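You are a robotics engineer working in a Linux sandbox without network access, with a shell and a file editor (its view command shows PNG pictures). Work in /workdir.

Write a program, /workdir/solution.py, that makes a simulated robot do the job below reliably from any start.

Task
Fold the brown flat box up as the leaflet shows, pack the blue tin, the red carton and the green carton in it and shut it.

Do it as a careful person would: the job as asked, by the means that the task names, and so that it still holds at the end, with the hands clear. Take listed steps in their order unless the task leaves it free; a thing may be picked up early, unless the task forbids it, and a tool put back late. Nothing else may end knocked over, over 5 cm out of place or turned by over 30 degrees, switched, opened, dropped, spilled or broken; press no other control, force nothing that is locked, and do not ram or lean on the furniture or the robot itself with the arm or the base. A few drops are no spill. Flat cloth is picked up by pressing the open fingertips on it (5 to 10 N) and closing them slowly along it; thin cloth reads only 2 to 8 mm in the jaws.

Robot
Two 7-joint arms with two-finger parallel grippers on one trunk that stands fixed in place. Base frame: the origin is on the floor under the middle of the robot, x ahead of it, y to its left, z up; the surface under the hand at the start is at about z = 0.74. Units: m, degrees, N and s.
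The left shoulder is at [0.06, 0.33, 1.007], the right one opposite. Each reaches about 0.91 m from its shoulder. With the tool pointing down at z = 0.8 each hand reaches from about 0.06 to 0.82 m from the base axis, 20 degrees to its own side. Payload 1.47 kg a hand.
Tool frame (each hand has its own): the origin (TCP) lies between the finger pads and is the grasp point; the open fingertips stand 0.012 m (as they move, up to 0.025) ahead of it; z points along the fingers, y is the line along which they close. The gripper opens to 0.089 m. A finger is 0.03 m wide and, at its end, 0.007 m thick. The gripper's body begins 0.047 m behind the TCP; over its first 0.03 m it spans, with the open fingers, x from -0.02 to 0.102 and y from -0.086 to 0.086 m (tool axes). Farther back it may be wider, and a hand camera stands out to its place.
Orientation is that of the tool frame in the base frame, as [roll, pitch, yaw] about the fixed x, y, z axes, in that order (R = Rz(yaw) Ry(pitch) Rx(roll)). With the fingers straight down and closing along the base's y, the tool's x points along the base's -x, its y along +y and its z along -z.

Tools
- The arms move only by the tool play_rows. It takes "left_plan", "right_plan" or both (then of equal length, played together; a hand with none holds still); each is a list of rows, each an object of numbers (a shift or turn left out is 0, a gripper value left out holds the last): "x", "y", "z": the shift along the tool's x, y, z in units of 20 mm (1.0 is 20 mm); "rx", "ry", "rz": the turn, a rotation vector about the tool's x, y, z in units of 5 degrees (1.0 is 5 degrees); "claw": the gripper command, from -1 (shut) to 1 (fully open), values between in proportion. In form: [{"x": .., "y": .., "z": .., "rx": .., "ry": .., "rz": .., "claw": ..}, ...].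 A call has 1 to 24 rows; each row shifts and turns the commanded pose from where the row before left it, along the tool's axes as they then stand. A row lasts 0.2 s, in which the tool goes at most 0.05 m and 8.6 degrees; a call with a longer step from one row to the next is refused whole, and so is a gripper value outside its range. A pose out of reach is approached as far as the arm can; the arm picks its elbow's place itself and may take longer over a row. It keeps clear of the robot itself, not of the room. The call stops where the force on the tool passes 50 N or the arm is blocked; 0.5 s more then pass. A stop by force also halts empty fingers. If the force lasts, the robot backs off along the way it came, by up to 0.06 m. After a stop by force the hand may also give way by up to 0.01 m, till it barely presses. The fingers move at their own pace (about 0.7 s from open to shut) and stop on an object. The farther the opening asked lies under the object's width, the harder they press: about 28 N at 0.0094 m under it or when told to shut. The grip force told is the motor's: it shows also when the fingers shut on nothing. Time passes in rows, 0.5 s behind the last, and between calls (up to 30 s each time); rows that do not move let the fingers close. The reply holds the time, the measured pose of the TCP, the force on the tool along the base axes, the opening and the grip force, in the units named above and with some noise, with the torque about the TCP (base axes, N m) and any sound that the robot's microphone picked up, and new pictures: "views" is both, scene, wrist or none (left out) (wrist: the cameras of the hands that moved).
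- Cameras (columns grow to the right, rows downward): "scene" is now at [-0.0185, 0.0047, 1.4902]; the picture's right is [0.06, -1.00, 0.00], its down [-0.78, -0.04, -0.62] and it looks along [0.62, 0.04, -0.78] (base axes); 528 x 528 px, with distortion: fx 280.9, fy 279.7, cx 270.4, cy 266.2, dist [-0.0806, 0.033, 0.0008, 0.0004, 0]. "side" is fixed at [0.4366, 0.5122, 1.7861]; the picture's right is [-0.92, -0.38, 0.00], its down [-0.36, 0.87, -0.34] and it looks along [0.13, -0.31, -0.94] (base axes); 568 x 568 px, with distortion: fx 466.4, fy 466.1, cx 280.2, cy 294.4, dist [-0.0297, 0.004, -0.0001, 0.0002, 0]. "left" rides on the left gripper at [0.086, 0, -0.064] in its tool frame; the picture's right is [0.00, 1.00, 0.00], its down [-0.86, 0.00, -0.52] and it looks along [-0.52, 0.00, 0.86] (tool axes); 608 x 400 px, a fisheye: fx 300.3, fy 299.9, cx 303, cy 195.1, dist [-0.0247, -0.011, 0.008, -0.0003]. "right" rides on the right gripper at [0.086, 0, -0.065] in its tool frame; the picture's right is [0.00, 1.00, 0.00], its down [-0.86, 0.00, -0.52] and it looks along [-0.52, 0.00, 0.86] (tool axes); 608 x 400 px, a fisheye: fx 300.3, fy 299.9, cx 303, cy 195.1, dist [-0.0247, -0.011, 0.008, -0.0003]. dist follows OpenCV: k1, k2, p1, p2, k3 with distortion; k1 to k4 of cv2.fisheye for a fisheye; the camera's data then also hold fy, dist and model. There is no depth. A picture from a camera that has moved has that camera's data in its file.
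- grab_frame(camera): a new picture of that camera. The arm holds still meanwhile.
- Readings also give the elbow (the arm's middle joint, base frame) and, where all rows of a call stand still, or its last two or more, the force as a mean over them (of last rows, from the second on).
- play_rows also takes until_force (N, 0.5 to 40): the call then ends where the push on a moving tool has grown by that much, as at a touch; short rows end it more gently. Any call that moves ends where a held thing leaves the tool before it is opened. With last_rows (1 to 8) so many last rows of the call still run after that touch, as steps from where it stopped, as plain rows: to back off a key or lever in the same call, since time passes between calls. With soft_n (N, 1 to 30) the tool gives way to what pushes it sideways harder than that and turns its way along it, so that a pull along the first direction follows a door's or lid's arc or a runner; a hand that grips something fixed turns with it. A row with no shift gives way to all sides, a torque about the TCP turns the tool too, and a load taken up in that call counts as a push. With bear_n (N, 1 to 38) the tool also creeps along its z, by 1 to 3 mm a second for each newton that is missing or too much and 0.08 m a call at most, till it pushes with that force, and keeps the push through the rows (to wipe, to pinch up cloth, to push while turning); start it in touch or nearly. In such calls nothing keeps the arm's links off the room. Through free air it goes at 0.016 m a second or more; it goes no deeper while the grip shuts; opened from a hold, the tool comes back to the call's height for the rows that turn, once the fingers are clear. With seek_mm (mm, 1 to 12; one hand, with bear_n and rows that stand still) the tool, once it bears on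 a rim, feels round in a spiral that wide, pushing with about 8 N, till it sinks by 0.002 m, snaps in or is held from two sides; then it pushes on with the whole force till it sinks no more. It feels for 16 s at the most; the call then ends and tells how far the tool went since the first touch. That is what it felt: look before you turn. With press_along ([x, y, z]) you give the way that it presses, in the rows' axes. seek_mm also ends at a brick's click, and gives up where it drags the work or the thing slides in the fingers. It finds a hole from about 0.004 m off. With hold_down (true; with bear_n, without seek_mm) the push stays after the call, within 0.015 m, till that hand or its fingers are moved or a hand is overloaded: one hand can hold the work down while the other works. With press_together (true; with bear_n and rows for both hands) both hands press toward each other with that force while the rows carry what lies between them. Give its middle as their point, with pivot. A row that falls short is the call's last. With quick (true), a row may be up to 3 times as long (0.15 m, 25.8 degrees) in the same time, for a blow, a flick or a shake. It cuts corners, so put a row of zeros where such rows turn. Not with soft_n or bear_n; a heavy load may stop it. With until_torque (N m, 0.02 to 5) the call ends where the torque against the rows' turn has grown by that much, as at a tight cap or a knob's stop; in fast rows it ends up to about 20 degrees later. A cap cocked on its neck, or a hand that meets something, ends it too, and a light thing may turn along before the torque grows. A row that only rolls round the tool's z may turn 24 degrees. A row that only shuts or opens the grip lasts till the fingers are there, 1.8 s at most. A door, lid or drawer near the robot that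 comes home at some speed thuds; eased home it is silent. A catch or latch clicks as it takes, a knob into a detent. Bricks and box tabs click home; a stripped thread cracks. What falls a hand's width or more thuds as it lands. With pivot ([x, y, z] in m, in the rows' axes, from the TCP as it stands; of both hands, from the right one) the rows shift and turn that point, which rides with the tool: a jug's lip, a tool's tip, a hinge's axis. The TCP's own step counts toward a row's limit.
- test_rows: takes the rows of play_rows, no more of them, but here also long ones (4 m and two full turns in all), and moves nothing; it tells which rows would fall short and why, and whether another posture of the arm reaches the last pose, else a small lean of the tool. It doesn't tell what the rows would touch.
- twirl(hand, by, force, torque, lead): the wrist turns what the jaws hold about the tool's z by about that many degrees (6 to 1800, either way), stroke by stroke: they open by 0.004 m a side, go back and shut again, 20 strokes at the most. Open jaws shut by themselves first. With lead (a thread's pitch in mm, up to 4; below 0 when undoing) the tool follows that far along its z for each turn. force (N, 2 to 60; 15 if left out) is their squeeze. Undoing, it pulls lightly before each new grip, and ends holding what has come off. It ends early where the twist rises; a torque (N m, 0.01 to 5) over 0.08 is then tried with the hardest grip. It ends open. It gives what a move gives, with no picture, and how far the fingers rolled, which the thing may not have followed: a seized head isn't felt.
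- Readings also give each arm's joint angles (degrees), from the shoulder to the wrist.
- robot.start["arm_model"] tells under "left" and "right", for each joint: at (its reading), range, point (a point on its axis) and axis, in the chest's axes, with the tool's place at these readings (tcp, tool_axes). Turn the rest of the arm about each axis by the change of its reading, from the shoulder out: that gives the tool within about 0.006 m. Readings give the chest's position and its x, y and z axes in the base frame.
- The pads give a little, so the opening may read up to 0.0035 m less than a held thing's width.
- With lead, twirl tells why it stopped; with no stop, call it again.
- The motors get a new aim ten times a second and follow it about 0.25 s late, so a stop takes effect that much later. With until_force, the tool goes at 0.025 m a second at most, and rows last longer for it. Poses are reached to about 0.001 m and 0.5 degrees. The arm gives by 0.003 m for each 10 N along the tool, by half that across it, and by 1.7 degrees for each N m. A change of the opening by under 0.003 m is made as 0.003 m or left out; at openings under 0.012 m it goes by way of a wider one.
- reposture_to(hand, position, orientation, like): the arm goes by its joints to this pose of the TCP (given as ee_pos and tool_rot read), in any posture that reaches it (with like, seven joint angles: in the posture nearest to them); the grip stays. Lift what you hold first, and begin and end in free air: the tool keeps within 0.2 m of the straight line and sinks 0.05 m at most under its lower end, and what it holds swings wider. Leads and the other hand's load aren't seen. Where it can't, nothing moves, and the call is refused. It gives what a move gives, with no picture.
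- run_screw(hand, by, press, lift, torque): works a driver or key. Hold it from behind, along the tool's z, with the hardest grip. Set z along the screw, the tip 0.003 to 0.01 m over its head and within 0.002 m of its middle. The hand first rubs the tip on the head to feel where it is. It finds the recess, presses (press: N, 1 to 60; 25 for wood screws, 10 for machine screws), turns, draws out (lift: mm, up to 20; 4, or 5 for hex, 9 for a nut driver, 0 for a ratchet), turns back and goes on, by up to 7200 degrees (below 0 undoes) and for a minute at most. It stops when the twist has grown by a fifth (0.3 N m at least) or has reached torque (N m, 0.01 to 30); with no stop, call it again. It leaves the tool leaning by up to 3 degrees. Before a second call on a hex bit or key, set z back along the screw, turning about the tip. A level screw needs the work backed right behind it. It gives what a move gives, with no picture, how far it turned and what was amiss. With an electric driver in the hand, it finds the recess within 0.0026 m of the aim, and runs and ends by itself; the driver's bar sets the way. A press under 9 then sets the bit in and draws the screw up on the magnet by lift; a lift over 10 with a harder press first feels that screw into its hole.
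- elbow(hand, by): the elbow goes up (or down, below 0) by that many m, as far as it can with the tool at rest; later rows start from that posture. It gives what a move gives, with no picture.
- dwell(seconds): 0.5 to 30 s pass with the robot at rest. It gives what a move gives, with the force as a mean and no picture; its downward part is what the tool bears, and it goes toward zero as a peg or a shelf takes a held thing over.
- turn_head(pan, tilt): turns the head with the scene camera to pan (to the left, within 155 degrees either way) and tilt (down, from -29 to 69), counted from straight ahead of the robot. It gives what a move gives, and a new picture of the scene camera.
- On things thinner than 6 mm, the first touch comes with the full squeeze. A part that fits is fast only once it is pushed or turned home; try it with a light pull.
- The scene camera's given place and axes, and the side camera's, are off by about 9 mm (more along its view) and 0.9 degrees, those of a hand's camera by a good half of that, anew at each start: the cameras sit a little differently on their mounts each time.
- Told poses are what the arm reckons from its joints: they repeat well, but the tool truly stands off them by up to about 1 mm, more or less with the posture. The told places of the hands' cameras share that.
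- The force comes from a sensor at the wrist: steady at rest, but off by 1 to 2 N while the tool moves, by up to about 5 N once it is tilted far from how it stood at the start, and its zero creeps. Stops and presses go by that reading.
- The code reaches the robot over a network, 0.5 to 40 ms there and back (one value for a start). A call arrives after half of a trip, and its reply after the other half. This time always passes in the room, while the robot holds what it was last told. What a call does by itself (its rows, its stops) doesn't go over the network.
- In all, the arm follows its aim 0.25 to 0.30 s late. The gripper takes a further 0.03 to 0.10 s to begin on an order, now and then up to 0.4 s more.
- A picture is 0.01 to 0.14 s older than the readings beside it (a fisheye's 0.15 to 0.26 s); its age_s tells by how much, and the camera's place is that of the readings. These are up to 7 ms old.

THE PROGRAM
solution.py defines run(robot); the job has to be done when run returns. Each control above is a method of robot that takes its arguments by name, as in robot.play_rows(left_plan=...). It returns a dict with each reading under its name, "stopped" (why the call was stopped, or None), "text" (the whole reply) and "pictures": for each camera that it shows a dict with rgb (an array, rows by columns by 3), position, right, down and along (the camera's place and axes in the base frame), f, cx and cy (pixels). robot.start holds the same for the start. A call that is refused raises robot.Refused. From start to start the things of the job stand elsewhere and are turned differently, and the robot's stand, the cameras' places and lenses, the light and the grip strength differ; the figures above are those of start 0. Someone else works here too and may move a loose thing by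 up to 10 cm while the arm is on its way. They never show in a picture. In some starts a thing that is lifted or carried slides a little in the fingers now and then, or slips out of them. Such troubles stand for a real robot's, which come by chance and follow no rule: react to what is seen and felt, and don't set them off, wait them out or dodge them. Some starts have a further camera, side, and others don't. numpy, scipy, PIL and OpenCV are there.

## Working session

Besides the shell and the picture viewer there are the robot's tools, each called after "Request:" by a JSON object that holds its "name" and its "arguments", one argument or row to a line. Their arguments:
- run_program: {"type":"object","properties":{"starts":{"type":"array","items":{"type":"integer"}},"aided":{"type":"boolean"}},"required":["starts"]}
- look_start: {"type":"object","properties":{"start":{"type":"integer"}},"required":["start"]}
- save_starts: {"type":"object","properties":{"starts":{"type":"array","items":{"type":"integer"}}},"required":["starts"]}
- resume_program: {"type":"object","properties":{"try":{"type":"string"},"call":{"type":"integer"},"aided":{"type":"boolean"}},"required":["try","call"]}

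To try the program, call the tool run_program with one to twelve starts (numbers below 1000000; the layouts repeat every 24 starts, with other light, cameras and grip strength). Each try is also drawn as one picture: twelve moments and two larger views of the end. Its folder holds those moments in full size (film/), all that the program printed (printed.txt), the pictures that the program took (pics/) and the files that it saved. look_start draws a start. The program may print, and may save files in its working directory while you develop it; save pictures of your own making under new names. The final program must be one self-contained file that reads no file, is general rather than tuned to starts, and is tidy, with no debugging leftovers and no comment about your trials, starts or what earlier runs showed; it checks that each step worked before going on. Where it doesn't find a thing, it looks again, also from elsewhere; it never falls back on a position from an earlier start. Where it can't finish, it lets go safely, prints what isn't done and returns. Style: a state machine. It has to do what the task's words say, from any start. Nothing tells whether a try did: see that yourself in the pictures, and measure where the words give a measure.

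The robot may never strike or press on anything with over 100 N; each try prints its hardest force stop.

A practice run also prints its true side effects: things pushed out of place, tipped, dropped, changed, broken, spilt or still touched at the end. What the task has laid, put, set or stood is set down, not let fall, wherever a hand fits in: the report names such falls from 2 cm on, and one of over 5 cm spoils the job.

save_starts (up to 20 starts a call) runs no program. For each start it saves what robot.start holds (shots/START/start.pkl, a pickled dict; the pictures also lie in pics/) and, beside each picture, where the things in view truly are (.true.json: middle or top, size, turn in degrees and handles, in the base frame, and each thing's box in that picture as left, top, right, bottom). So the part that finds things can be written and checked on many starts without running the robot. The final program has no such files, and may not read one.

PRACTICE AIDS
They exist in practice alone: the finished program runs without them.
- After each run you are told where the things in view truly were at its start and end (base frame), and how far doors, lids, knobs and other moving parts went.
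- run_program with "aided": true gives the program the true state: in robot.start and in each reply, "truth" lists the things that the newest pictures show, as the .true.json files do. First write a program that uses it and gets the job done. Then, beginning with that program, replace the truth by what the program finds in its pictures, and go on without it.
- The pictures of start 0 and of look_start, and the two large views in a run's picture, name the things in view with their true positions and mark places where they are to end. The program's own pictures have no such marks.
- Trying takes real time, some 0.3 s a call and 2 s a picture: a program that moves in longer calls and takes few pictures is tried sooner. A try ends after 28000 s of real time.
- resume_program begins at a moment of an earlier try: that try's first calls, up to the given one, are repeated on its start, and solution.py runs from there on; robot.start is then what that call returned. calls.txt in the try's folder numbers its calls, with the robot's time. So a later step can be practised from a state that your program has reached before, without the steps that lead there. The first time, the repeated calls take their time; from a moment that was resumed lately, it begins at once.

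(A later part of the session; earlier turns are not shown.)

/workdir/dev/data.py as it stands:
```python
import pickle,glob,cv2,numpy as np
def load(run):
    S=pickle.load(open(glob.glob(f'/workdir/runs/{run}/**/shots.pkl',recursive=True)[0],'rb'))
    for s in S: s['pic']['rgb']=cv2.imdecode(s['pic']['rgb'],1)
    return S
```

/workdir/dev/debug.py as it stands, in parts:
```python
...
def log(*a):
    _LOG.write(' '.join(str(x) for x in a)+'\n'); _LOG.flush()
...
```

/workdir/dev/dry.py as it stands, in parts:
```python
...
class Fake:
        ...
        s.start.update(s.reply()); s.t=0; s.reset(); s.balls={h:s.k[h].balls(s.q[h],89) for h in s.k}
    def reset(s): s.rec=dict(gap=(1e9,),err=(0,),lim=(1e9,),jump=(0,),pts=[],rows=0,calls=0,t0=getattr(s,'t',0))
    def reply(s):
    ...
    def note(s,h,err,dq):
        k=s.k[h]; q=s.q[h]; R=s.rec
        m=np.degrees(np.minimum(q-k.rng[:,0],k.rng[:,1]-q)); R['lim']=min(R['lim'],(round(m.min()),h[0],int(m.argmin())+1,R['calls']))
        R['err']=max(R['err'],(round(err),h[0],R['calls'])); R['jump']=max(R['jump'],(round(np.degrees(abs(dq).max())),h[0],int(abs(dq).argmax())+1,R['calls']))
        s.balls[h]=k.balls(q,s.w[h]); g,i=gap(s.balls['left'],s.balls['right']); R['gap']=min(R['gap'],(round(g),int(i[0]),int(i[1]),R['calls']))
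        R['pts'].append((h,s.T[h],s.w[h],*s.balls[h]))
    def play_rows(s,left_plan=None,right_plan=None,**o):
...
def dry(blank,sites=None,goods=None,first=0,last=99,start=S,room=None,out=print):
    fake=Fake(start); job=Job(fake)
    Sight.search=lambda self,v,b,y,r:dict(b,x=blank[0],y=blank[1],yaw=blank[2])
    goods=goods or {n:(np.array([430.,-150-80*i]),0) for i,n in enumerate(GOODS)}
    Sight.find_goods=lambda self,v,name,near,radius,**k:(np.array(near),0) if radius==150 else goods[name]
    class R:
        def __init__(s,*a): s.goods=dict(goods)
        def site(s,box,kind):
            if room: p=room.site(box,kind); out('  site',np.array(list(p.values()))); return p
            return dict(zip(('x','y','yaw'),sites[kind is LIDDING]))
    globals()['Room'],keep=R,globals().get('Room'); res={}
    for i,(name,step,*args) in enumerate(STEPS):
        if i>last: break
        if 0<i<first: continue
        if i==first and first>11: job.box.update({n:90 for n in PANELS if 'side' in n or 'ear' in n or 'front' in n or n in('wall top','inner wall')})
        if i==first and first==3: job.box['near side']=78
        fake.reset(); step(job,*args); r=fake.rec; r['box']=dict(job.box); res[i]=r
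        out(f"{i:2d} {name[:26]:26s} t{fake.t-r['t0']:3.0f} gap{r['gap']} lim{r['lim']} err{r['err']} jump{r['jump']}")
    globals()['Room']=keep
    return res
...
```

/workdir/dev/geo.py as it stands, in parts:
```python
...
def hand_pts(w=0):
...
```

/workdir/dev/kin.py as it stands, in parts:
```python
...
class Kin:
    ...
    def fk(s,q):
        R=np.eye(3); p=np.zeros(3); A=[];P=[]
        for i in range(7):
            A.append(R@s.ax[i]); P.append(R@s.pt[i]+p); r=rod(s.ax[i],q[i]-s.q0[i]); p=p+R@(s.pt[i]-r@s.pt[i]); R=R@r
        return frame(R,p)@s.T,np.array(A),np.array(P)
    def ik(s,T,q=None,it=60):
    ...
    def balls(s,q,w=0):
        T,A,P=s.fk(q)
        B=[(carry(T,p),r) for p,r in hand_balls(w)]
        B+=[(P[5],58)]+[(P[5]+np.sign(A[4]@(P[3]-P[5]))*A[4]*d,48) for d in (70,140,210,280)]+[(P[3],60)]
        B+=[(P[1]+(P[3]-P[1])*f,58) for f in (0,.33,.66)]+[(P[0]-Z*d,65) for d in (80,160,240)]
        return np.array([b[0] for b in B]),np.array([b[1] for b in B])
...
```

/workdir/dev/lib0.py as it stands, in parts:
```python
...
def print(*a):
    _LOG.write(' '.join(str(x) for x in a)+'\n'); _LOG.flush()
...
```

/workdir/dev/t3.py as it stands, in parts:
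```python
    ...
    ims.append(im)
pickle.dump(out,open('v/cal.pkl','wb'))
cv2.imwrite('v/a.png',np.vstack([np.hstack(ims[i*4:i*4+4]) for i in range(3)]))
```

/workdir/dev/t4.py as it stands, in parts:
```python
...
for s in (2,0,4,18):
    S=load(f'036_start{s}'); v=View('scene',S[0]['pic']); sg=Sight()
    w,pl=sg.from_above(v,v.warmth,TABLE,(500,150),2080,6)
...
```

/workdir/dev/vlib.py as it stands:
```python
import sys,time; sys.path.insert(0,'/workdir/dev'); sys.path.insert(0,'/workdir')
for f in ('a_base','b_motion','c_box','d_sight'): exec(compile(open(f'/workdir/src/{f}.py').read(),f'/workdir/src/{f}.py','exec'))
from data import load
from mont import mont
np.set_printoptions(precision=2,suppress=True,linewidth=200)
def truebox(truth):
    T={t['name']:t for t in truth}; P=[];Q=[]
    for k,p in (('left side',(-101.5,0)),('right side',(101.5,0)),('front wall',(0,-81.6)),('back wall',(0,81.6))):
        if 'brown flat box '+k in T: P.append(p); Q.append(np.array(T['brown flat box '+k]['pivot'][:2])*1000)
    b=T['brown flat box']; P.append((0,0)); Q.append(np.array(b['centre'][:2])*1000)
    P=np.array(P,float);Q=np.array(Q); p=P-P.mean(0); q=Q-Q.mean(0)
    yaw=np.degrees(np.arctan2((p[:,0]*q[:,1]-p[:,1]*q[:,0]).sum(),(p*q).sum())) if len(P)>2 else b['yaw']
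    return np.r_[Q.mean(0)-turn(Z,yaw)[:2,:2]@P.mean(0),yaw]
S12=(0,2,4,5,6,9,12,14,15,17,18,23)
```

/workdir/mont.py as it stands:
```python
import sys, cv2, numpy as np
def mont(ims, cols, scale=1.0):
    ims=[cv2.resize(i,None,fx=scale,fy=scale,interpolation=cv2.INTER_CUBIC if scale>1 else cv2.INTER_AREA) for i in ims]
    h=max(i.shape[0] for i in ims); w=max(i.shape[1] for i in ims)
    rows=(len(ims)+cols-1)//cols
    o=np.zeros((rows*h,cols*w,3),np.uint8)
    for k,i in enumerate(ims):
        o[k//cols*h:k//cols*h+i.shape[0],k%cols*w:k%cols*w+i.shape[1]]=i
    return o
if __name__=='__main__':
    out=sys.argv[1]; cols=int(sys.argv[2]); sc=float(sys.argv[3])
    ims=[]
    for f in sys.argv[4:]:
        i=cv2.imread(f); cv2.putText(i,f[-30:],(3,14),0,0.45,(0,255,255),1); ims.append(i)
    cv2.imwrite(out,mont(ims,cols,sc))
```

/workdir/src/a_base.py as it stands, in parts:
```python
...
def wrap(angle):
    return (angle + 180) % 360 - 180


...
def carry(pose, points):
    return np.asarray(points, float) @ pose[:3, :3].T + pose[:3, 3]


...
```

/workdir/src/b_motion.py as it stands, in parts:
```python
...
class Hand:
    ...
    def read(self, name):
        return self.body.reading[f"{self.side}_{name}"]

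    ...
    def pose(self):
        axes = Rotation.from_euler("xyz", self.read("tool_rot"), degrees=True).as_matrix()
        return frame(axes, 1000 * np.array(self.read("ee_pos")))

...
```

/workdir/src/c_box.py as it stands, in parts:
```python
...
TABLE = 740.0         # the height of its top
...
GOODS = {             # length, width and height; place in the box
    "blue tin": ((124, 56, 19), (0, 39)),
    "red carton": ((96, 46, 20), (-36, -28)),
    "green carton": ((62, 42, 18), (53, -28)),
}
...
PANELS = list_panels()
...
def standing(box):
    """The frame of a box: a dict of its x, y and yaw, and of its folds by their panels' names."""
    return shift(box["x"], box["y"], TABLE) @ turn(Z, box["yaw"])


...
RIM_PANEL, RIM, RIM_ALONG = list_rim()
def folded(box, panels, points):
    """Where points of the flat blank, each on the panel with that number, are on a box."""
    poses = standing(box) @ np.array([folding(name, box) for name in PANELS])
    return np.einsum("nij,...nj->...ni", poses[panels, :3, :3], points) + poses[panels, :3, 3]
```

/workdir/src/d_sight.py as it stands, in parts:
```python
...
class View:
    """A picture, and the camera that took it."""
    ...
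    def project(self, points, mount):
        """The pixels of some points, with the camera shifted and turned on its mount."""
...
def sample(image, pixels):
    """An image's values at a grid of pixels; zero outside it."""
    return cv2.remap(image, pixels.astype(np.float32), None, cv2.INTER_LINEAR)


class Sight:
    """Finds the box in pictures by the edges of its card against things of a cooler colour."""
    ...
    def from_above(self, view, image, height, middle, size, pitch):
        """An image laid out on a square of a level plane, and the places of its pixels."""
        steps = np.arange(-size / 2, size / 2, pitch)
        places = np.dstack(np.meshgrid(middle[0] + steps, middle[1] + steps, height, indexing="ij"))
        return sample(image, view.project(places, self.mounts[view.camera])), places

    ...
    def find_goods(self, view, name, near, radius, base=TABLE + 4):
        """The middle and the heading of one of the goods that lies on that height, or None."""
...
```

```bash
cd /workdir && cat > dev/scan.py <<'E'
from dry import *
from multiprocessing import Pool
kind=sys.argv[1]
def one(p):
    r=dry(p,(p,p),first=3 if kind=='F' else 12,last=10 if kind=='F' else 21,out=lambda *a:0); r.pop(0)
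    g=min((v['gap'][0],i) for i,v in r.items()); l=min((v['lim'][0],i,v['lim'][1]+str(v['lim'][2])) for i,v in r.items()); e=max((v['err'][0],i,v['err'][1]) for i,v in r.items()); j=max((v['jump'][0],i) for i,v in r.items())
    return (f"E{e[0]}@{e[1]}{e[2]} " if e[0]>1 else '')+(f"g{g[0]}@{g[1]} " if g[0]<14 else '')+(f"l{l[0]}@{l[1]}{l[2]} " if l[0]<4 and e[0]<=1 else '')+(f"j{j[0]}@{j[1]}" if j[0]>28 and e[0]<=1 else '')
xs=(330,360,390,420,460,500,540)
with Pool(2) as P:
  for yaw in eval(sys.argv[3]):
    print('yaw',yaw,' x=',xs)
    for y in eval(sys.argv[2]):
        print(f' y{y:4d} '+'|'.join(f'{s.strip() or "ok":21s}' for s in P.map(one,[(x,y,yaw) for x in xs])))
E
OMP_NUM_THREADS=1 python3 dev/scan.py F "(130,170,210,250)" "(-30,-15,0,15)"; OMP_NUM_THREADS=1 python3 dev/scan.py L "(20,70,120,170)" "(-30,-15,0,15)"
```

```text
yaw -30  x= (330, 360, 390, 420, 460, 500, 540)
 y 130 E56@9r g6@9          |E16@9r g6@9          |E202@10r g-18@3      |E65@9r g-18@3        |g-18@3 j53@9         |g-18@3 j35@9         |E6@4l g-18@3         
 y 170 E103@9r g-10@3       |g4@9                 |g-22@10 j60@10       |g-18@3 j54@10        |g-18@3 j60@9         |g-18@3 j39@9         |g-18@3 j30@9         
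 y 210 E64@9r g-31@3        |E48@9r g-2@3         |E2@10r g-4@3         |g-18@3 j33@9         |g-18@3 l2@3r7 j54@9  |g-18@3 j41@9         |E1045@10r g-27@10    
 y 250 E78@9r g-35@3        |g-10@3               |g-11@3               |g-13@3               |g-18@3 j50@9         |E23@9r g-19@3        |E986@10r g-23@3      
yaw -15  x= (330, 360, 390, 420, 460, 500, 540)
 y 130 E447@7r g-18@3       |g-18@3 l2@3r7 j48@7  |E63@9r g-18@3        |E159@10r g-18@3      |g-18@3               |g-18@3               |g-18@3               
 y 170 E111@9r g-18@3       |E116@9r g-18@3       |E123@9r g-18@3       |E7@7r g-18@3         |g-18@3 l3@3r7        |g-18@3               |g-18@3               
 y 210 E351@9r g-18@3       |g-18@3 j35@10        |E182@9r g-18@3       |g-18@3               |g-18@3               |g-18@3               |E1472@10r g-42@10    
 y 250 g-37@3 l3@10l4 j48@9 |g-18@3 j37@9         |g-18@3 j32@9         |g-18@3               |g-18@3               |E17@9r g-18@3        |E1464@10r g-53@10    
yaw 0  x= (330, 360, 390, 420, 460, 500, 540)
 y 130 E617@10l g-18@3      |E200@5l g-18@3       |E73@5l g-18@3        |E4@5l g-18@3         |g-18@3               |g-18@3               |g-18@3               
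 y 170 E124@5l g-18@3       |E109@5l g-18@3       |E38@5l g-18@3        |g-18@3 l3@5l4        |g-18@3               |g-18@3               |g-18@3               
 y 210 E75@5l g-18@3        |E29@5l g-18@3        |g-18@3 l3@5l4        |g-18@3               |g-18@3               |g-18@3               |E1537@7r g-33@7      
 y 250 g-18@3 l1@5l4        |g-18@3               |g-18@3               |g-18@3               |g-18@3               |E31@9r g-18@3        |E1725@7r g-96@7      
yaw 15  x= (330, 360, 390, 420, 460, 500, 540)
 y 130 E623@5l g-20@5       |E693@10l g-16@3      |E245@5l g-16@3       |E201@5l g-16@3       |E51@5l g-16@3        |E3@6r g-16@3         |E40@6r g-16@3        
 y 170 E664@10l g-16@3      |E667@10l g-16@3      |E670@10l g-16@3      |E197@5l g-16@3       |E45@5l g-16@3        |E1346@7r g-36@7      |E1454@7r g-22@7      
 y 210 E562@10l g-16@3      |E641@10l g-16@3      |E643@10l g-16@3      |E130@5l g-16@3       |E29@5l g-16@3        |E37@6r g-16@3        |E1384@7r g-25@7      
 y 250 E106@5l g-16@3       |E108@5l g-16@3       |E104@5l g-16@3       |E64@5l g-16@3        |E32@6r g-16@3        |E1359@7r g-29@7      |E96@6r g-16@3        
yaw -30  x= (330, 360, 390, 420, 460, 500, 540)multiprocessing.pool.RemoteTraceback: 
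"""
Traceback (most recent call last):
  File "/workdir/dev/scan.py", line 6, in one
    g=min((v['gap'][0],i) for i,v in r.items()); l=min((v['lim'][0],i,v['lim'][1]+str(v['lim'][2])) for i,v in r.items()); e=max((v['err'][0],i,v['err'][1]) for i,v in r.items()); j=max((v['jump'][0],i) for i,v in r.items())
                                                   ~~~^^^^^^^^^^^^^^^^^^^^^^^^^^^^^^^^^^^^^^^^^^^^^^^^^^^^^^^^^^^^^^^^^^^
  File "/workdir/dev/scan.py", line 6, in <genexpr>
    g=min((v['gap'][0],i) for i,v in r.items()); l=min((v['lim'][0],i,v['lim'][1]+str(v['lim'][2])) for i,v in r.items()); e=max((v['err'][0],i,v['err'][1]) for i,v in r.items()); j=max((v['jump'][0],i) for i,v in r.items())
                                                                      ~~~~~~~~^^^
IndexError: tuple index out of range
"""

The above exception was the direct cause of the following exception:

Traceback (most recent call last):
  File "/workdir/dev/scan.py", line 13, in <module>
    print(f' y{y:4d} '+'|'.join(f'{s.strip() or "ok":21s}' for s in P.map(one,[(x,y,yaw) for x in xs])))
                                                                    ~~~~~^^^^^^^^^^^^^^^^^^^^^^^^^^^^^
IndexError: tuple index out of range
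```

```bash
cd /workdir && python3 - <<'E'
s=open('dev/dry.py').read()
s=s.replace("gap=(1e9,),err=(0,),lim=(1e9,),jump=(0,)","gap=(1e9,),err=(0,'',0),lim=(1e9,),jump=(0,)")
s=s.replace("R['pts'].append((h,s.T[h],s.w[h],*s.balls[h]))","R['pts'].append((h,s.T[h],s.w[h],*s.balls[h],np.degrees(q),R['calls'],err))")
s=s.replace("    def reset(s):","    def resync(s):\n        for h in s.k:\n            if np.linalg.norm(s.k[h].fk(s.q[h])[0][:3,3]-s.T[h][:3,3])>2: s.q[h]=s.k[h].ik(s.T[h])[0]\n    def reset(s):")
s=s.replace("fake.reset(); step","fake.resync(); fake.reset(); step")
open('dev/dry.py','w').write(s)
E
cat > dev/scan.py <<'E'
from dry import *
from multiprocessing import Pool
kind=sys.argv[1]
def one(p):
    r=dry((440,200,0),(p,p) if kind=='F' else ((440,210,0),p),last=10 if kind=='F' else 21,out=lambda *a:0)
    s=''
    for i,v in r.items():
        if i<(3 if kind=='F' else 12): continue
        if v['err'][0]>1 or v['lim'][0]<3: s+=f"{i}{v['lim'][1]}{v['lim'][2] if v['lim'][0]<3 else 'F'} "
        elif v['gap'][0]<10: s+=f"{i}g "
        elif v['jump'][0]>30: s+=f"{i}j "
    return s
xs=(330,360,390,420,460,500,540)
with Pool(2) as P:
  for yaw in eval(sys.argv[3]):
    print('yaw',yaw,' x=',xs)
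    for y in eval(sys.argv[2]):
        print(f' y{y:4d} '+'|'.join(f'{s.strip() or "ok":22s}' for s in P.map(one,[(x,y,yaw) for x in xs])))
E
OMP_NUM_THREADS=1 python3 dev/scan.py F "(130,170,210,250,290)" "(-30,-15,0,15)"; OMP_NUM_THREADS=1 python3 dev/scan.py L "(20,70,120,170,220)" "(-30,-15,0,15)"
```

```text
yaw -30  x= (330, 360, 390, 420, 460, 500, 540)
 y 130 9r4 10r4              |9r4                   |7r1 8r7 9rF 10r7      |9r1 10r1              |9j 10j                |9j 10j                |4lF                   
 y 170 9r3 10r3              |9g                    |9g 10g                |9j 10g                |9j 10j                |9j 10j                |ok                    
 y 210 9g 10lF               |9r7                   |9g 10lF               |9g                    |9g 10j                |9j 10j                |9r4 10r4              
 y 250 9g 10r3               |9g                    |9g                    |9g                    |3g 9g 10j             |3rF 9rF 10rF          |3rF 9rF 10r4          
 y 290 7g 9r7                |9r7                   |3g 9g                 |3lF 9r4 10r4          |3rF 9rF 10r4          |3r4 9rF 10r4          |3rF 9rF 10r4          
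yaw -15  x= (330, 360, 390, 420, 460, 500, 540)
 y 130 3r7 5l4 7r1 8r7 9r1 10r1|7j 8j 9j              |7r7 9r1               |7r7 10r1              |ok                    |ok                    |ok                    
 y 170 8r7 9r1 10r1          |7r7 8r7 9r1 10j       |7r7 9r1               |7r7                   |ok                    |ok                    |ok                    
 y 210 9r1 10j               |9g 10j                |7j 9r1                |9g                    |9g                    |ok                    |9r4 10r1              
 y 250 9g 10j                |9g 10j                |9g                    |9g                    |ok                    |9rF 10rF              |3g 9rF 10r1           
 y 290 9g 10l4               |9g 10j                |9g                    |3g 9r4 10r3           |3g 9rF 10r4           |3r4 9rF 10r4          |3lF 9rF 10r1          
yaw 0  x= (330, 360, 390, 420, 460, 500, 540)
 y 130 5l2 6l4 10r1          |5l2                   |5l4                   |5l4                   |ok                    |ok                    |ok                    
 y 170 5l4 10l7              |5l4                   |5l4                   |ok                    |ok                    |ok                    |ok                    
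 y 210 5l4 9g                |5l4                   |ok                    |ok                    |ok                    |ok                    |6r4 9rF               
 y 250 5l4 9g                |9g                    |9g                    |9g                    |ok                    |9rF 10rF              |6r4 9rF 10r4          
 y 290 9g 10l4               |9g                    |9g                    |9rF                   |9rF 10r1              |3g 6rF 9rF 10r1       |3lF 6rF 7r4 8r7 9rF 10r4
yaw 15  x= (330, 360, 390, 420, 460, 500, 540)
 y 130 5l1 6l2 9g            |5l1 6l1               |5l2 6j 9g 10g         |5l2                   |5l4                   |6lF                   |6lF                   
 y 170 5l1 6l1 9g            |5l1 6l1               |5l1 6l4               |5l2                   |5l4                   |6r4                   |6r4 7r1 8r1 9r1 10g   
 y 210 5l1 6l1               |5l2 6l4               |5l2 9g                |5l4                   |5l4 6r4               |6lF                   |6rF 7r1 8r1 9rF       
 y 250 5l4 6l4 9g            |5l4 10l7              |5l4                   |5l4                   |6lF                   |6rF 7r1 8r1 9rF 10r4  |6lF 7r2 8r1 9rF 10r1  
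 y 290 5l4 10l4              |5l4 9g                |5l4 6lF               |6lF 9rF               |6rF 7rF 9rF 10r1      |6lF 7r4 8r7 9rF 10r4  |3g 6lF 7r4 8r7 9rF 10r4
yaw -30  x= (330, 360, 390, 420, 460, 500, 540)
 y  20 21r4                  |21j                   |21j                   |ok                    |14l4                  |14lF 15lF             |12lF 14l4 15l4 16l4 21lF
 y  70 21r7                  |21j                   |21j                   |14lF                  |14lF                  |12lF 14lF 15lF 21lF   |12l4 14lF 15l4 21lF   
 y 120 21r7                  |21j                   |21r7                  |14lF                  |14l4                  |12lF 14l4 15l4 21rF   |12l4 14l4 15l4 21lF   
 y 170 21j                   |21j                   |21j                   |14l1 21j              |14l4 21rF             |12l4 14l4 15lF 21rF   |12lF 14lF 15lF 18rF 19r1 21rF
 y 220 ok                    |21j                   |ok                    |14lF                  |12lF 14lF 15lF 18rF 19r1 21l4|12l4 14l4 15lF 18rF 19r1 21rF|12l4 14l4 15lF 18rF 19r1 21rF
yaw -15  x= (330, 360, 390, 420, 460, 500, 540)
 y  20 21j                   |ok                    |ok                    |ok                    |ok                    |ok                    |14lF                  
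 y  70 17l4                  |ok                    |ok                    |ok                    |ok                    |ok                    |14l4                  
 y 120 17l4                  |ok                    |ok                    |ok                    |ok                    |14lF                  |14l4                  
 y 170 ok                    |ok                    |ok                    |ok                    |ok                    |14lF                  |14l4 18rF 19r1        
 y 220 ok                    |ok                    |ok                    |ok                    |14lF 19j              |14l4 18rF 19r1        |12lF 14l4 15lF 18rF 19r1 20rF 21r4
yaw 0  x= (330, 360, 390, 420, 460, 500, 540)
 y  20 13l4                  |13l4                  |13l4                  |ok                    |ok                    |ok                    |ok                    
 y  70 13l4 17l4             |13l4 17l4             |ok                    |ok                    |ok                    |ok                    |ok                    
 y 120 17l4                  |17l4                  |ok                    |ok                    |ok                    |ok                    |ok                    
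 y 170 17l4                  |17l4                  |ok                    |ok                    |ok                    |ok                    |18rF 19rF             
 y 220 17l4                  |17l4                  |ok                    |ok                    |ok                    |18rF 19r1 20rF        |14l1 18rF 19rF 20rF 21r4
yaw 15  x= (330, 360, 390, 420, 460, 500, 540)
 y  20 12l4 13l2 21l4        |12l4 13l2             |13l2                  |13l2                  |13l4                  |ok                    |14l7 17l7             
 y  70 12l4 13l2 17l4        |13l2 17l4             |13l2                  |13l4                  |13l4                  |ok                    |ok                    
 y 120 12l4 13l2 17l2        |13l4 17l4             |13l4 17l4             |13l4                  |13l4                  |ok                    |ok                    
 y 170 13l4 17l2             |13l4 17l4             |13l4 17l4             |17l4                  |ok                    |ok                    |20rF 21r4             
 y 220 17l2 21l1             |17l4 18g 19g 20g      |17l4                  |17l4                  |ok                    |18rF 19r1 20rF 21rF   |18rF 19r1 20rF 21rF   
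```

```bash
cd /workdir && cat > dev/sweep.py <<'E'
from dry import *
import geo
def swept(r,steps):
    out=[]
    for i in steps:
        I=np.linalg.inv(standing(r[i]['box']))
        for h,T,w,C,rad,*_ in r[i]['pts']:
            w=round(w/10)*10
            if w not in HP: HP[w]=np.vstack([p[::7] for p in geo.hand_pts(w).values()])
            P=carry(I@T,HP[w]); U=np.random.default_rng(0).normal(size=(60,3)); U/=np.linalg.norm(U,axis=1)[:,None]
            Q=(carry(I,C[9:18])[:,None]+rad[9:18,None,None]*U).reshape(-1,3)
            out.append(np.c_[np.r_[P,Q],np.full(len(P)+len(Q),i)])
    return np.vstack(out)
HP={}
if __name__=='__main__':
  r=dry((440,200,0),((440,210,0),(440,105,0)),out=lambda *a:0)
  for steps in ([1],range(3,11),range(12,22)):
    P=swept(r,steps); P=P[(P[:,2]<280)]; xe=P[:,0]-np.maximum(P[:,2],0)*.3
    print('steps',steps); print(' leaflet',[(y,round(xe[m].max()),int(P[m][xe[m].argmax(),3])) for y in range(-350,500,50) if (m:=abs(P[:,1]-y)<25).any() and xe[m].max()>100])
    P=P[P[:,2]<36]
    print(' low',[(y,round(P[m,0].min()),round(P[m,0].max()),set(P[m,3].astype(int).tolist()) if abs(y)>150 else '') for y in range(-350,500,25) if (m:=abs(P[:,1]-y)<12.5).any()])
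E
OMP_NUM_THREADS=1 python3 dev/sweep.py
```

```text
steps [1]
 leaflet [(-50, 117, 1), (0, 115, 1), (50, 104, 1)]
 low [(-50, -108, -74, ''), (-25, -184, -74, ''), (0, -184, 53, ''), (25, 17, 74, ''), (50, 42, 75, '')]
steps range(3, 11)
 leaflet [(-250, 143, 6), (-200, 171, 6), (-150, 175, 6), (-100, 174, 3), (-50, 185, 3), (0, 189, 3), (50, 189, 3), (100, 180, 3), (150, 174, 4), (200, 167, 4), (250, 146, 4)]
 low [(-275, 24, 24, {10}), (-250, 0, 40, {10}), (-225, -15, 40, {8, 10}), (-200, -15, 40, {8, 10}), (-175, -15, 40, {8, 9, 10}), (-150, -123, 123, ''), (-125, -157, 157, ''), (-100, -156, 156, ''), (-75, -86, 86, ''), (-50, -86, 185, ''), (-25, -50, 185, ''), (0, -30, 184, ''), (25, 0, 114, ''), (50, -91, 114, ''), (75, -91, 95, ''), (100, -160, 156, ''), (125, -161, 157, ''), (150, -158, 123, '')]
steps range(12, 22)
 leaflet [(-100, 109, 20), (-50, 134, 20), (0, 133, 20), (150, 130, 16), (200, 138, 16), (250, 128, 15), (300, 123, 14), (350, 116, 14)]
 low [(-350, -25, 5, {19}), (-325, -25, 5, {19}), (-300, -25, 5, {18, 19}), (-275, -25, 5, {18}), (-225, -25, 5, {18}), (-200, -25, 5, {18}), (-100, -7, 35, ''), (-75, -51, 68, ''), (-50, -51, 68, ''), (0, -51, 68, ''), (25, -15, 15, ''), (75, -15, 15, ''), (100, -7, 7, ''), (125, -7, 7, ''), (150, -7, 7, ''), (175, 0, 0, {12}), (200, -98, 98, {16, 17}), (225, -98, 98, {16, 17}), (275, -7, 64, {12, 21, 15}), (300, -7, 7, {12, 21}), (325, -15, 15, {12, 21}), (350, -15, 15, {12, 21}), (375, -16, 15, {12, 21}), (400, -16, 15, {12, 21}), (425, -16, 15, {12, 21}), (450, -16, 15, {12, 21}), (475, -10, 12, {12, 21})]
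```

```bash
cd /workdir && cat > src/e_site.py <<'E'


# ------------------------------------------------------- room on the table

def patch(*rectangles):
    """Points 20 mm apart at most that fill some rectangles (x from, x to, y from, y to)."""
    return np.array([(x, y, 0) for x0, x1, y0, y1 in rectangles
                     for x in np.linspace(x0, x1, (x1 - x0) // 20 + 2)
                     for y in np.linspace(y0, y1, (y1 - y0) // 20 + 2)])


class Room:
    """What lies and stands round the blank, from the head camera's picture of the table."""

    PITCH = 4

    def __init__(self, sight, view, box, shoulders):
        self.shoulders = shoulders
        self.goods = {name: sight.find_goods(view, name, (450, -50), 400) for name in GOODS}
        tones, places = sight.from_above(view, np.dstack([np.log(view.light + 10), 3 * view.warmth]),
                                         TABLE, (500, 100), 1400, self.PITCH)
        self.corner = places[0, 0, :2]
        tones = cv2.GaussianBlur(tones, (0, 0), 1)
        edges = np.linalg.norm(np.dstack(np.gradient(tones, axis=(0, 1))), axis=2) > 0.035
        blank, points = np.zeros(edges.shape, np.uint8), folded(box, RIM_PANEL, RIM)
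        for number in range(len(PANELS)):
            cv2.fillPoly(blank, [self.cells(points[RIM_PANEL == number])[:, ::-1]], 1)
        edges &= cv2.dilate(blank, np.ones((7, 7))) == 0
        eye = view.pose[:3, 3]
        for shoulder in shoulders.values():
            shade = eye + (shoulder - eye) * (TABLE - eye[2]) / (shoulder[2] - eye[2])
            edges &= np.linalg.norm(places - shade, axis=2) > 230
        across = edges[:, abs(places[0, :, 1] + 50) < 250].mean(axis=1)
        rows = np.flatnonzero((places[:, 0, 0] < box["x"] - 60) & (across > 0.7))
        self.brink = places[rows.max(), 0, 0] - 2 * self.PITCH if len(rows) else box["x"] - 150
        edges &= places[..., 0] > self.brink + 4 * self.PITCH
        self.clearance = self.PITCH * cv2.distanceTransform(np.uint8(~edges), cv2.DIST_L2, 5)

    def cells(self, points):
        return np.int32(np.round((points[..., :2] - self.corner) / self.PITCH))
E
cat > dev/t5.py <<'E'
from vlib import *
exec(open('/workdir/src/e_site.py').read())
import pickle
cal=pickle.load(open('v/cal.pkl','rb')); ims=[]
SH={'left':np.array([60,330,1007.]),'right':np.array([60,-330,1007.])}
for s in S12:
    S=load(f'036_start{s}'); v=View('scene',S[0]['pic']); sg=Sight(); st,sg.mounts=cal[s]
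    r=Room(sg,v,st,SH); T={t['name']:t for t in S[0]['truth']}
    print(s,round(r.brink),[None if g is None else ((g[0]-1000*np.array(T[n]['centre'][:2])).round().tolist(),round(wrap(2*(g[1]-T[n]['yaw']))/2)) for n,g in r.goods.items()])
    im,_=sg.from_above(v,v.colour,TABLE,(500,100),1400,4); im=np.uint8(im[...,::-1]).copy(); im[r.clearance==0]=(0,0,255); im[r.cells(np.array([r.brink,0]))[0]]=(0,255,0)
    im=im[::-1,::-1][70:290].copy(); cv2.putText(im,str(s),(5,20),0,0.7,(0,255,255),2); ims.append(im)
cv2.imwrite('v/a.png',np.vstack([np.hstack(ims[i*4:i*4+4]) for i in range(3)]))
E
python3 dev/t5.py
```

```text
0 436 [None, ([1.0, 2.0], 6), ([3.0, 0.0], 6)]
2 436 [None, ([-252.0, 79.0], 78), ([2.0, 2.0], 2)]
4 184 [([1.0, -1.0], -1), ([2.0, 0.0], 4), ([4.0, -1.0], 4)]
5 260 [([2.0, -1.0], 0), ([0.0, 3.0], 0), ([2.0, 2.0], 0)]
6 184 [([3.0, 2.0], 2), ([3.0, 2.0], 4), ([3.0, 1.0], 4)]
9 180 [([2.0, 0.0], 1), ([3.0, -1.0], 0), ([4.0, -1.0], 3)]
12 176 [([1.0, 0.0], 0), ([2.0, 1.0], -1), ([4.0, 1.0], 2)]
14 184 [([0.0, -0.0], 0), ([0.0, -2.0], 0), ([2.0, -1.0], 0)]
15 184 [([5.0, -7.0], 1), ([3.0, -2.0], 1), ([3.0, -1.0], 0)]
17 188 [([0.0, 4.0], 0), ([1.0, 4.0], -6), ([3.0, 4.0], 1)]
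18 268 [None, ([-2.0, -1.0], 6), ([0.0, -2.0], 6)]
23 208 [([1.0, -4.0], 0), ([0.0, -0.0], 1), ([1.0, 0.0], 10)]
```

View /workdir/v/a.png

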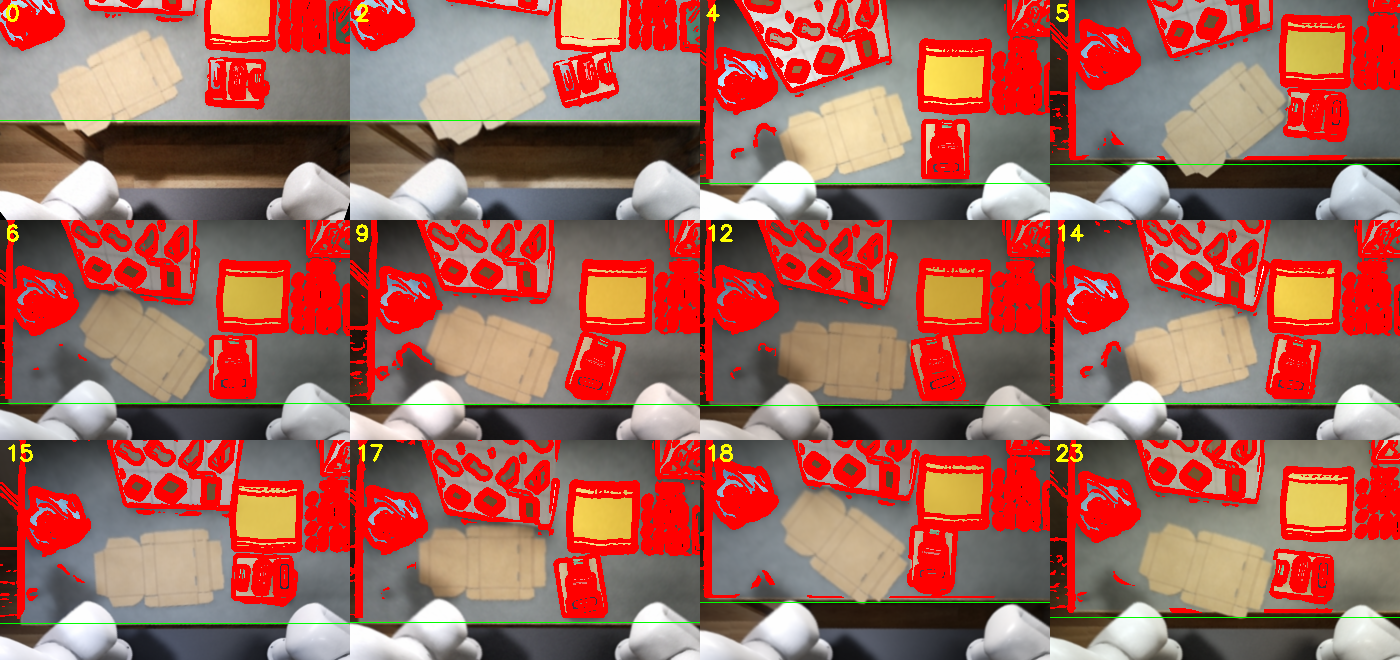

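```bash
cd /workdir && cat > dev/t6.py <<'E'
from vlib import *
import pickle
cal=pickle.load(open('v/cal.pkl','rb')); ims=[]
for s in S12:
    S=load(f'036_start{s}'); sg=Sight(); st,sg.mounts=cal[s]; T={t['name']:t for t in S[0]['truth']}; row=[]
    for k in (0,4):
        v=View(S[k]['camera'],S[k]['pic']); c=1000*np.array(T['goods board']['centre'][:2])
        im,pl=sg.from_above(v,v.colour,TABLE+24,c,300,1.7); row.append(np.uint8(im[::-1,::-1,::-1]))
        o=f'{s:2d} {v.camera:5s}'
        def col(p): return np.median(sample(v.colour,v.project(np.array(p)+np.random.uniform(-18,18,(1,200,3))*(1,1,0),sg.mounts[v.camera]))[0],axis=0)
        def ch(c): c=c+4; return f'{c.mean():4.0f}{100*np.log(c[0]/c[1]):4.0f}{100*np.log(c[2]/c[1]):4.0f} |'
        for n in GOODS: o+=ch(col(1000*np.array(T[n]['centre'])+(0,0,10)))
        o+=' card'+ch(col((st['x'],st['y'],743)))+' med'+ch(np.median(im[im.sum(2)>0],axis=0))+ ' all'+ch(np.median(v.colour.reshape(-1,3),axis=0))
        print(o)
    ims.append(np.hstack(row))
cv2.imwrite('v/a.png',np.vstack([np.hstack(ims[i*4:i*4+4]) for i in range(3)]))
E
python3 dev/t6.py
```

```text
Traceback (most recent call last):
  File "/workdir/dev/t6.py", line 7, in <module>
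    v=View(S[k]['camera'],S[k]['pic']); c=1000*np.array(T['goods board']['centre'][:2])
                                                        ~^^^^^^^^^^^^^^^
KeyError: 'goods board'
```

View /workdir/v/a.png

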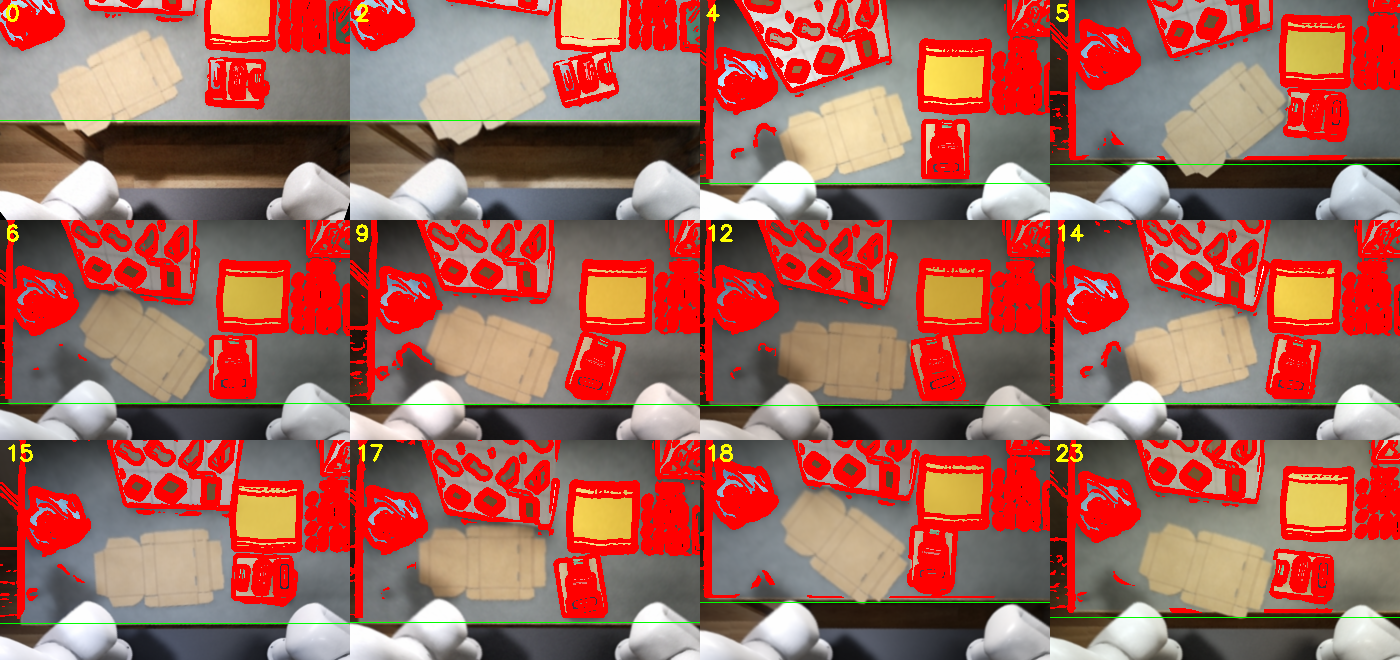

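```bash
cd /workdir && sed -i "s/T\['goods board'\]/T['red carton']/" dev/t6.py && python3 dev/t6.py
```

```text
 0 scene 173  -0   3 | 177  47  -5 | 158 -28 -23 | card 222  10 -16 | med 159   6 -14 | all 111   9 -13 |
 0 right  97  -3  10 |   4   0   0 |   4   0   0 | card 152  15 -29 | med 136   1  -7 | all 132   4 -13 |
 2 scene 172  -5   5 | 191  36  -2 | 175 -30 -15 | card 217   6 -12 | med 176  -2  -6 | all 120   6  -7 |
 2 right 131 -10  13 |   4   0   0 |   4   0   0 | card 163  14 -24 | med 157  -3  -2 | all 152  -1  -6 |
 4 scene  73 -18  17 | 170  52  -7 | 161 -37 -23 | card 222   9 -23 | med 143   2 -13 | all 117   7 -15 |
 4 right  77 -15  16 |   4   0   0 |   4   0   0 | card 188  19 -31 | med 179   6 -10 | all 182   7 -13 |
 5 scene  51 -28  26 | 146  52  -3 | 146 -38 -18 | card 182   6 -19 | med 125  -2 -11 | all  90   3  -7 |
 5 right  61 -12  18 | 140  70  -9 | 139 -32 -26 | card 172  20 -28 | med 126  10 -11 | all 140   8 -17 |
 6 scene  61 -17  22 | 143  55  -4 | 141 -32 -20 | card 166  12 -23 | med 119  -1  -9 | all  89   6  -7 |
 6 right   4   0   0 | 163  59  -5 | 162 -37 -24 | card 206  13 -21 | med 175   1 -12 | all 153   2 -17 |
 9 scene  76  -4   8 | 156  62  -8 | 141 -28 -24 | card 184  18 -24 | med 128   8 -13 | all 102  11 -12 |
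 9 right   4   0   0 |   4   0   0 |   4   0   0 | card 195   9 -17 | med 175  -4  -6 | all 141  -0 -15 |
12 scene  53 -10  15 | 131  66 -10 | 120 -33 -27 | card 149  18 -29 | med 108   2 -13 | all  83  12 -15 |
12 right   4   0   0 |   4   0   0 | 150 -40 -26 | card 149  19 -29 | med 170   0  -5 | all 141   1 -20 |
14 scene  68 -16  22 | 159  56  -6 | 141 -35 -23 | card 197  12 -24 | med 131   2 -14 | all 104  11 -12 |
14 right  63 -21  21 |   4   0   0 |   4   0   0 | card 138  20 -33 | med 143  -1  -6 | all 133   2 -17 |
15 scene  59 -24  30 | 161  52  -0 | 154 -36 -16 | card 188  10 -15 | med 137  -2  -8 | all 104   5  -2 |
15 right   4   0   0 |   4   0   0 | 151 -48 -14 | card 170   5 -17 | med 167 -12   4 | all 157 -12  -5 |
17 scene  69 -12  14 | 160  56  -6 | 151 -30 -21 | card 179  14 -26 | med 132  -0 -10 | all  98  13 -10 |
17 right   4   0   0 |   4   0   0 |   4   0   0 | card 162  13 -28 | med 165  -3  -3 | all 157  -0 -11 |
18 scene  73 -14  16 | 156  53  -5 | 143 -31 -20 | card 183  12 -20 | med 128  -1 -13 | all  88  11  -9 |
18 right  55 -30  35 | 169  41   3 | 159 -39 -13 | card 196   6 -11 | med 157  -5  -9 | all 129   3 -10 |
23 scene  70 -12  11 | 166  47 -14 | 164 -27 -25 | card 182  10 -29 | med 145   2 -17 | all 103  13 -17 |
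23 right   4   0   0 |   4   0   0 | 194 -23 -21 | card 196  13 -25 | med 202   2  -8 | all 175   4 -15 |
```

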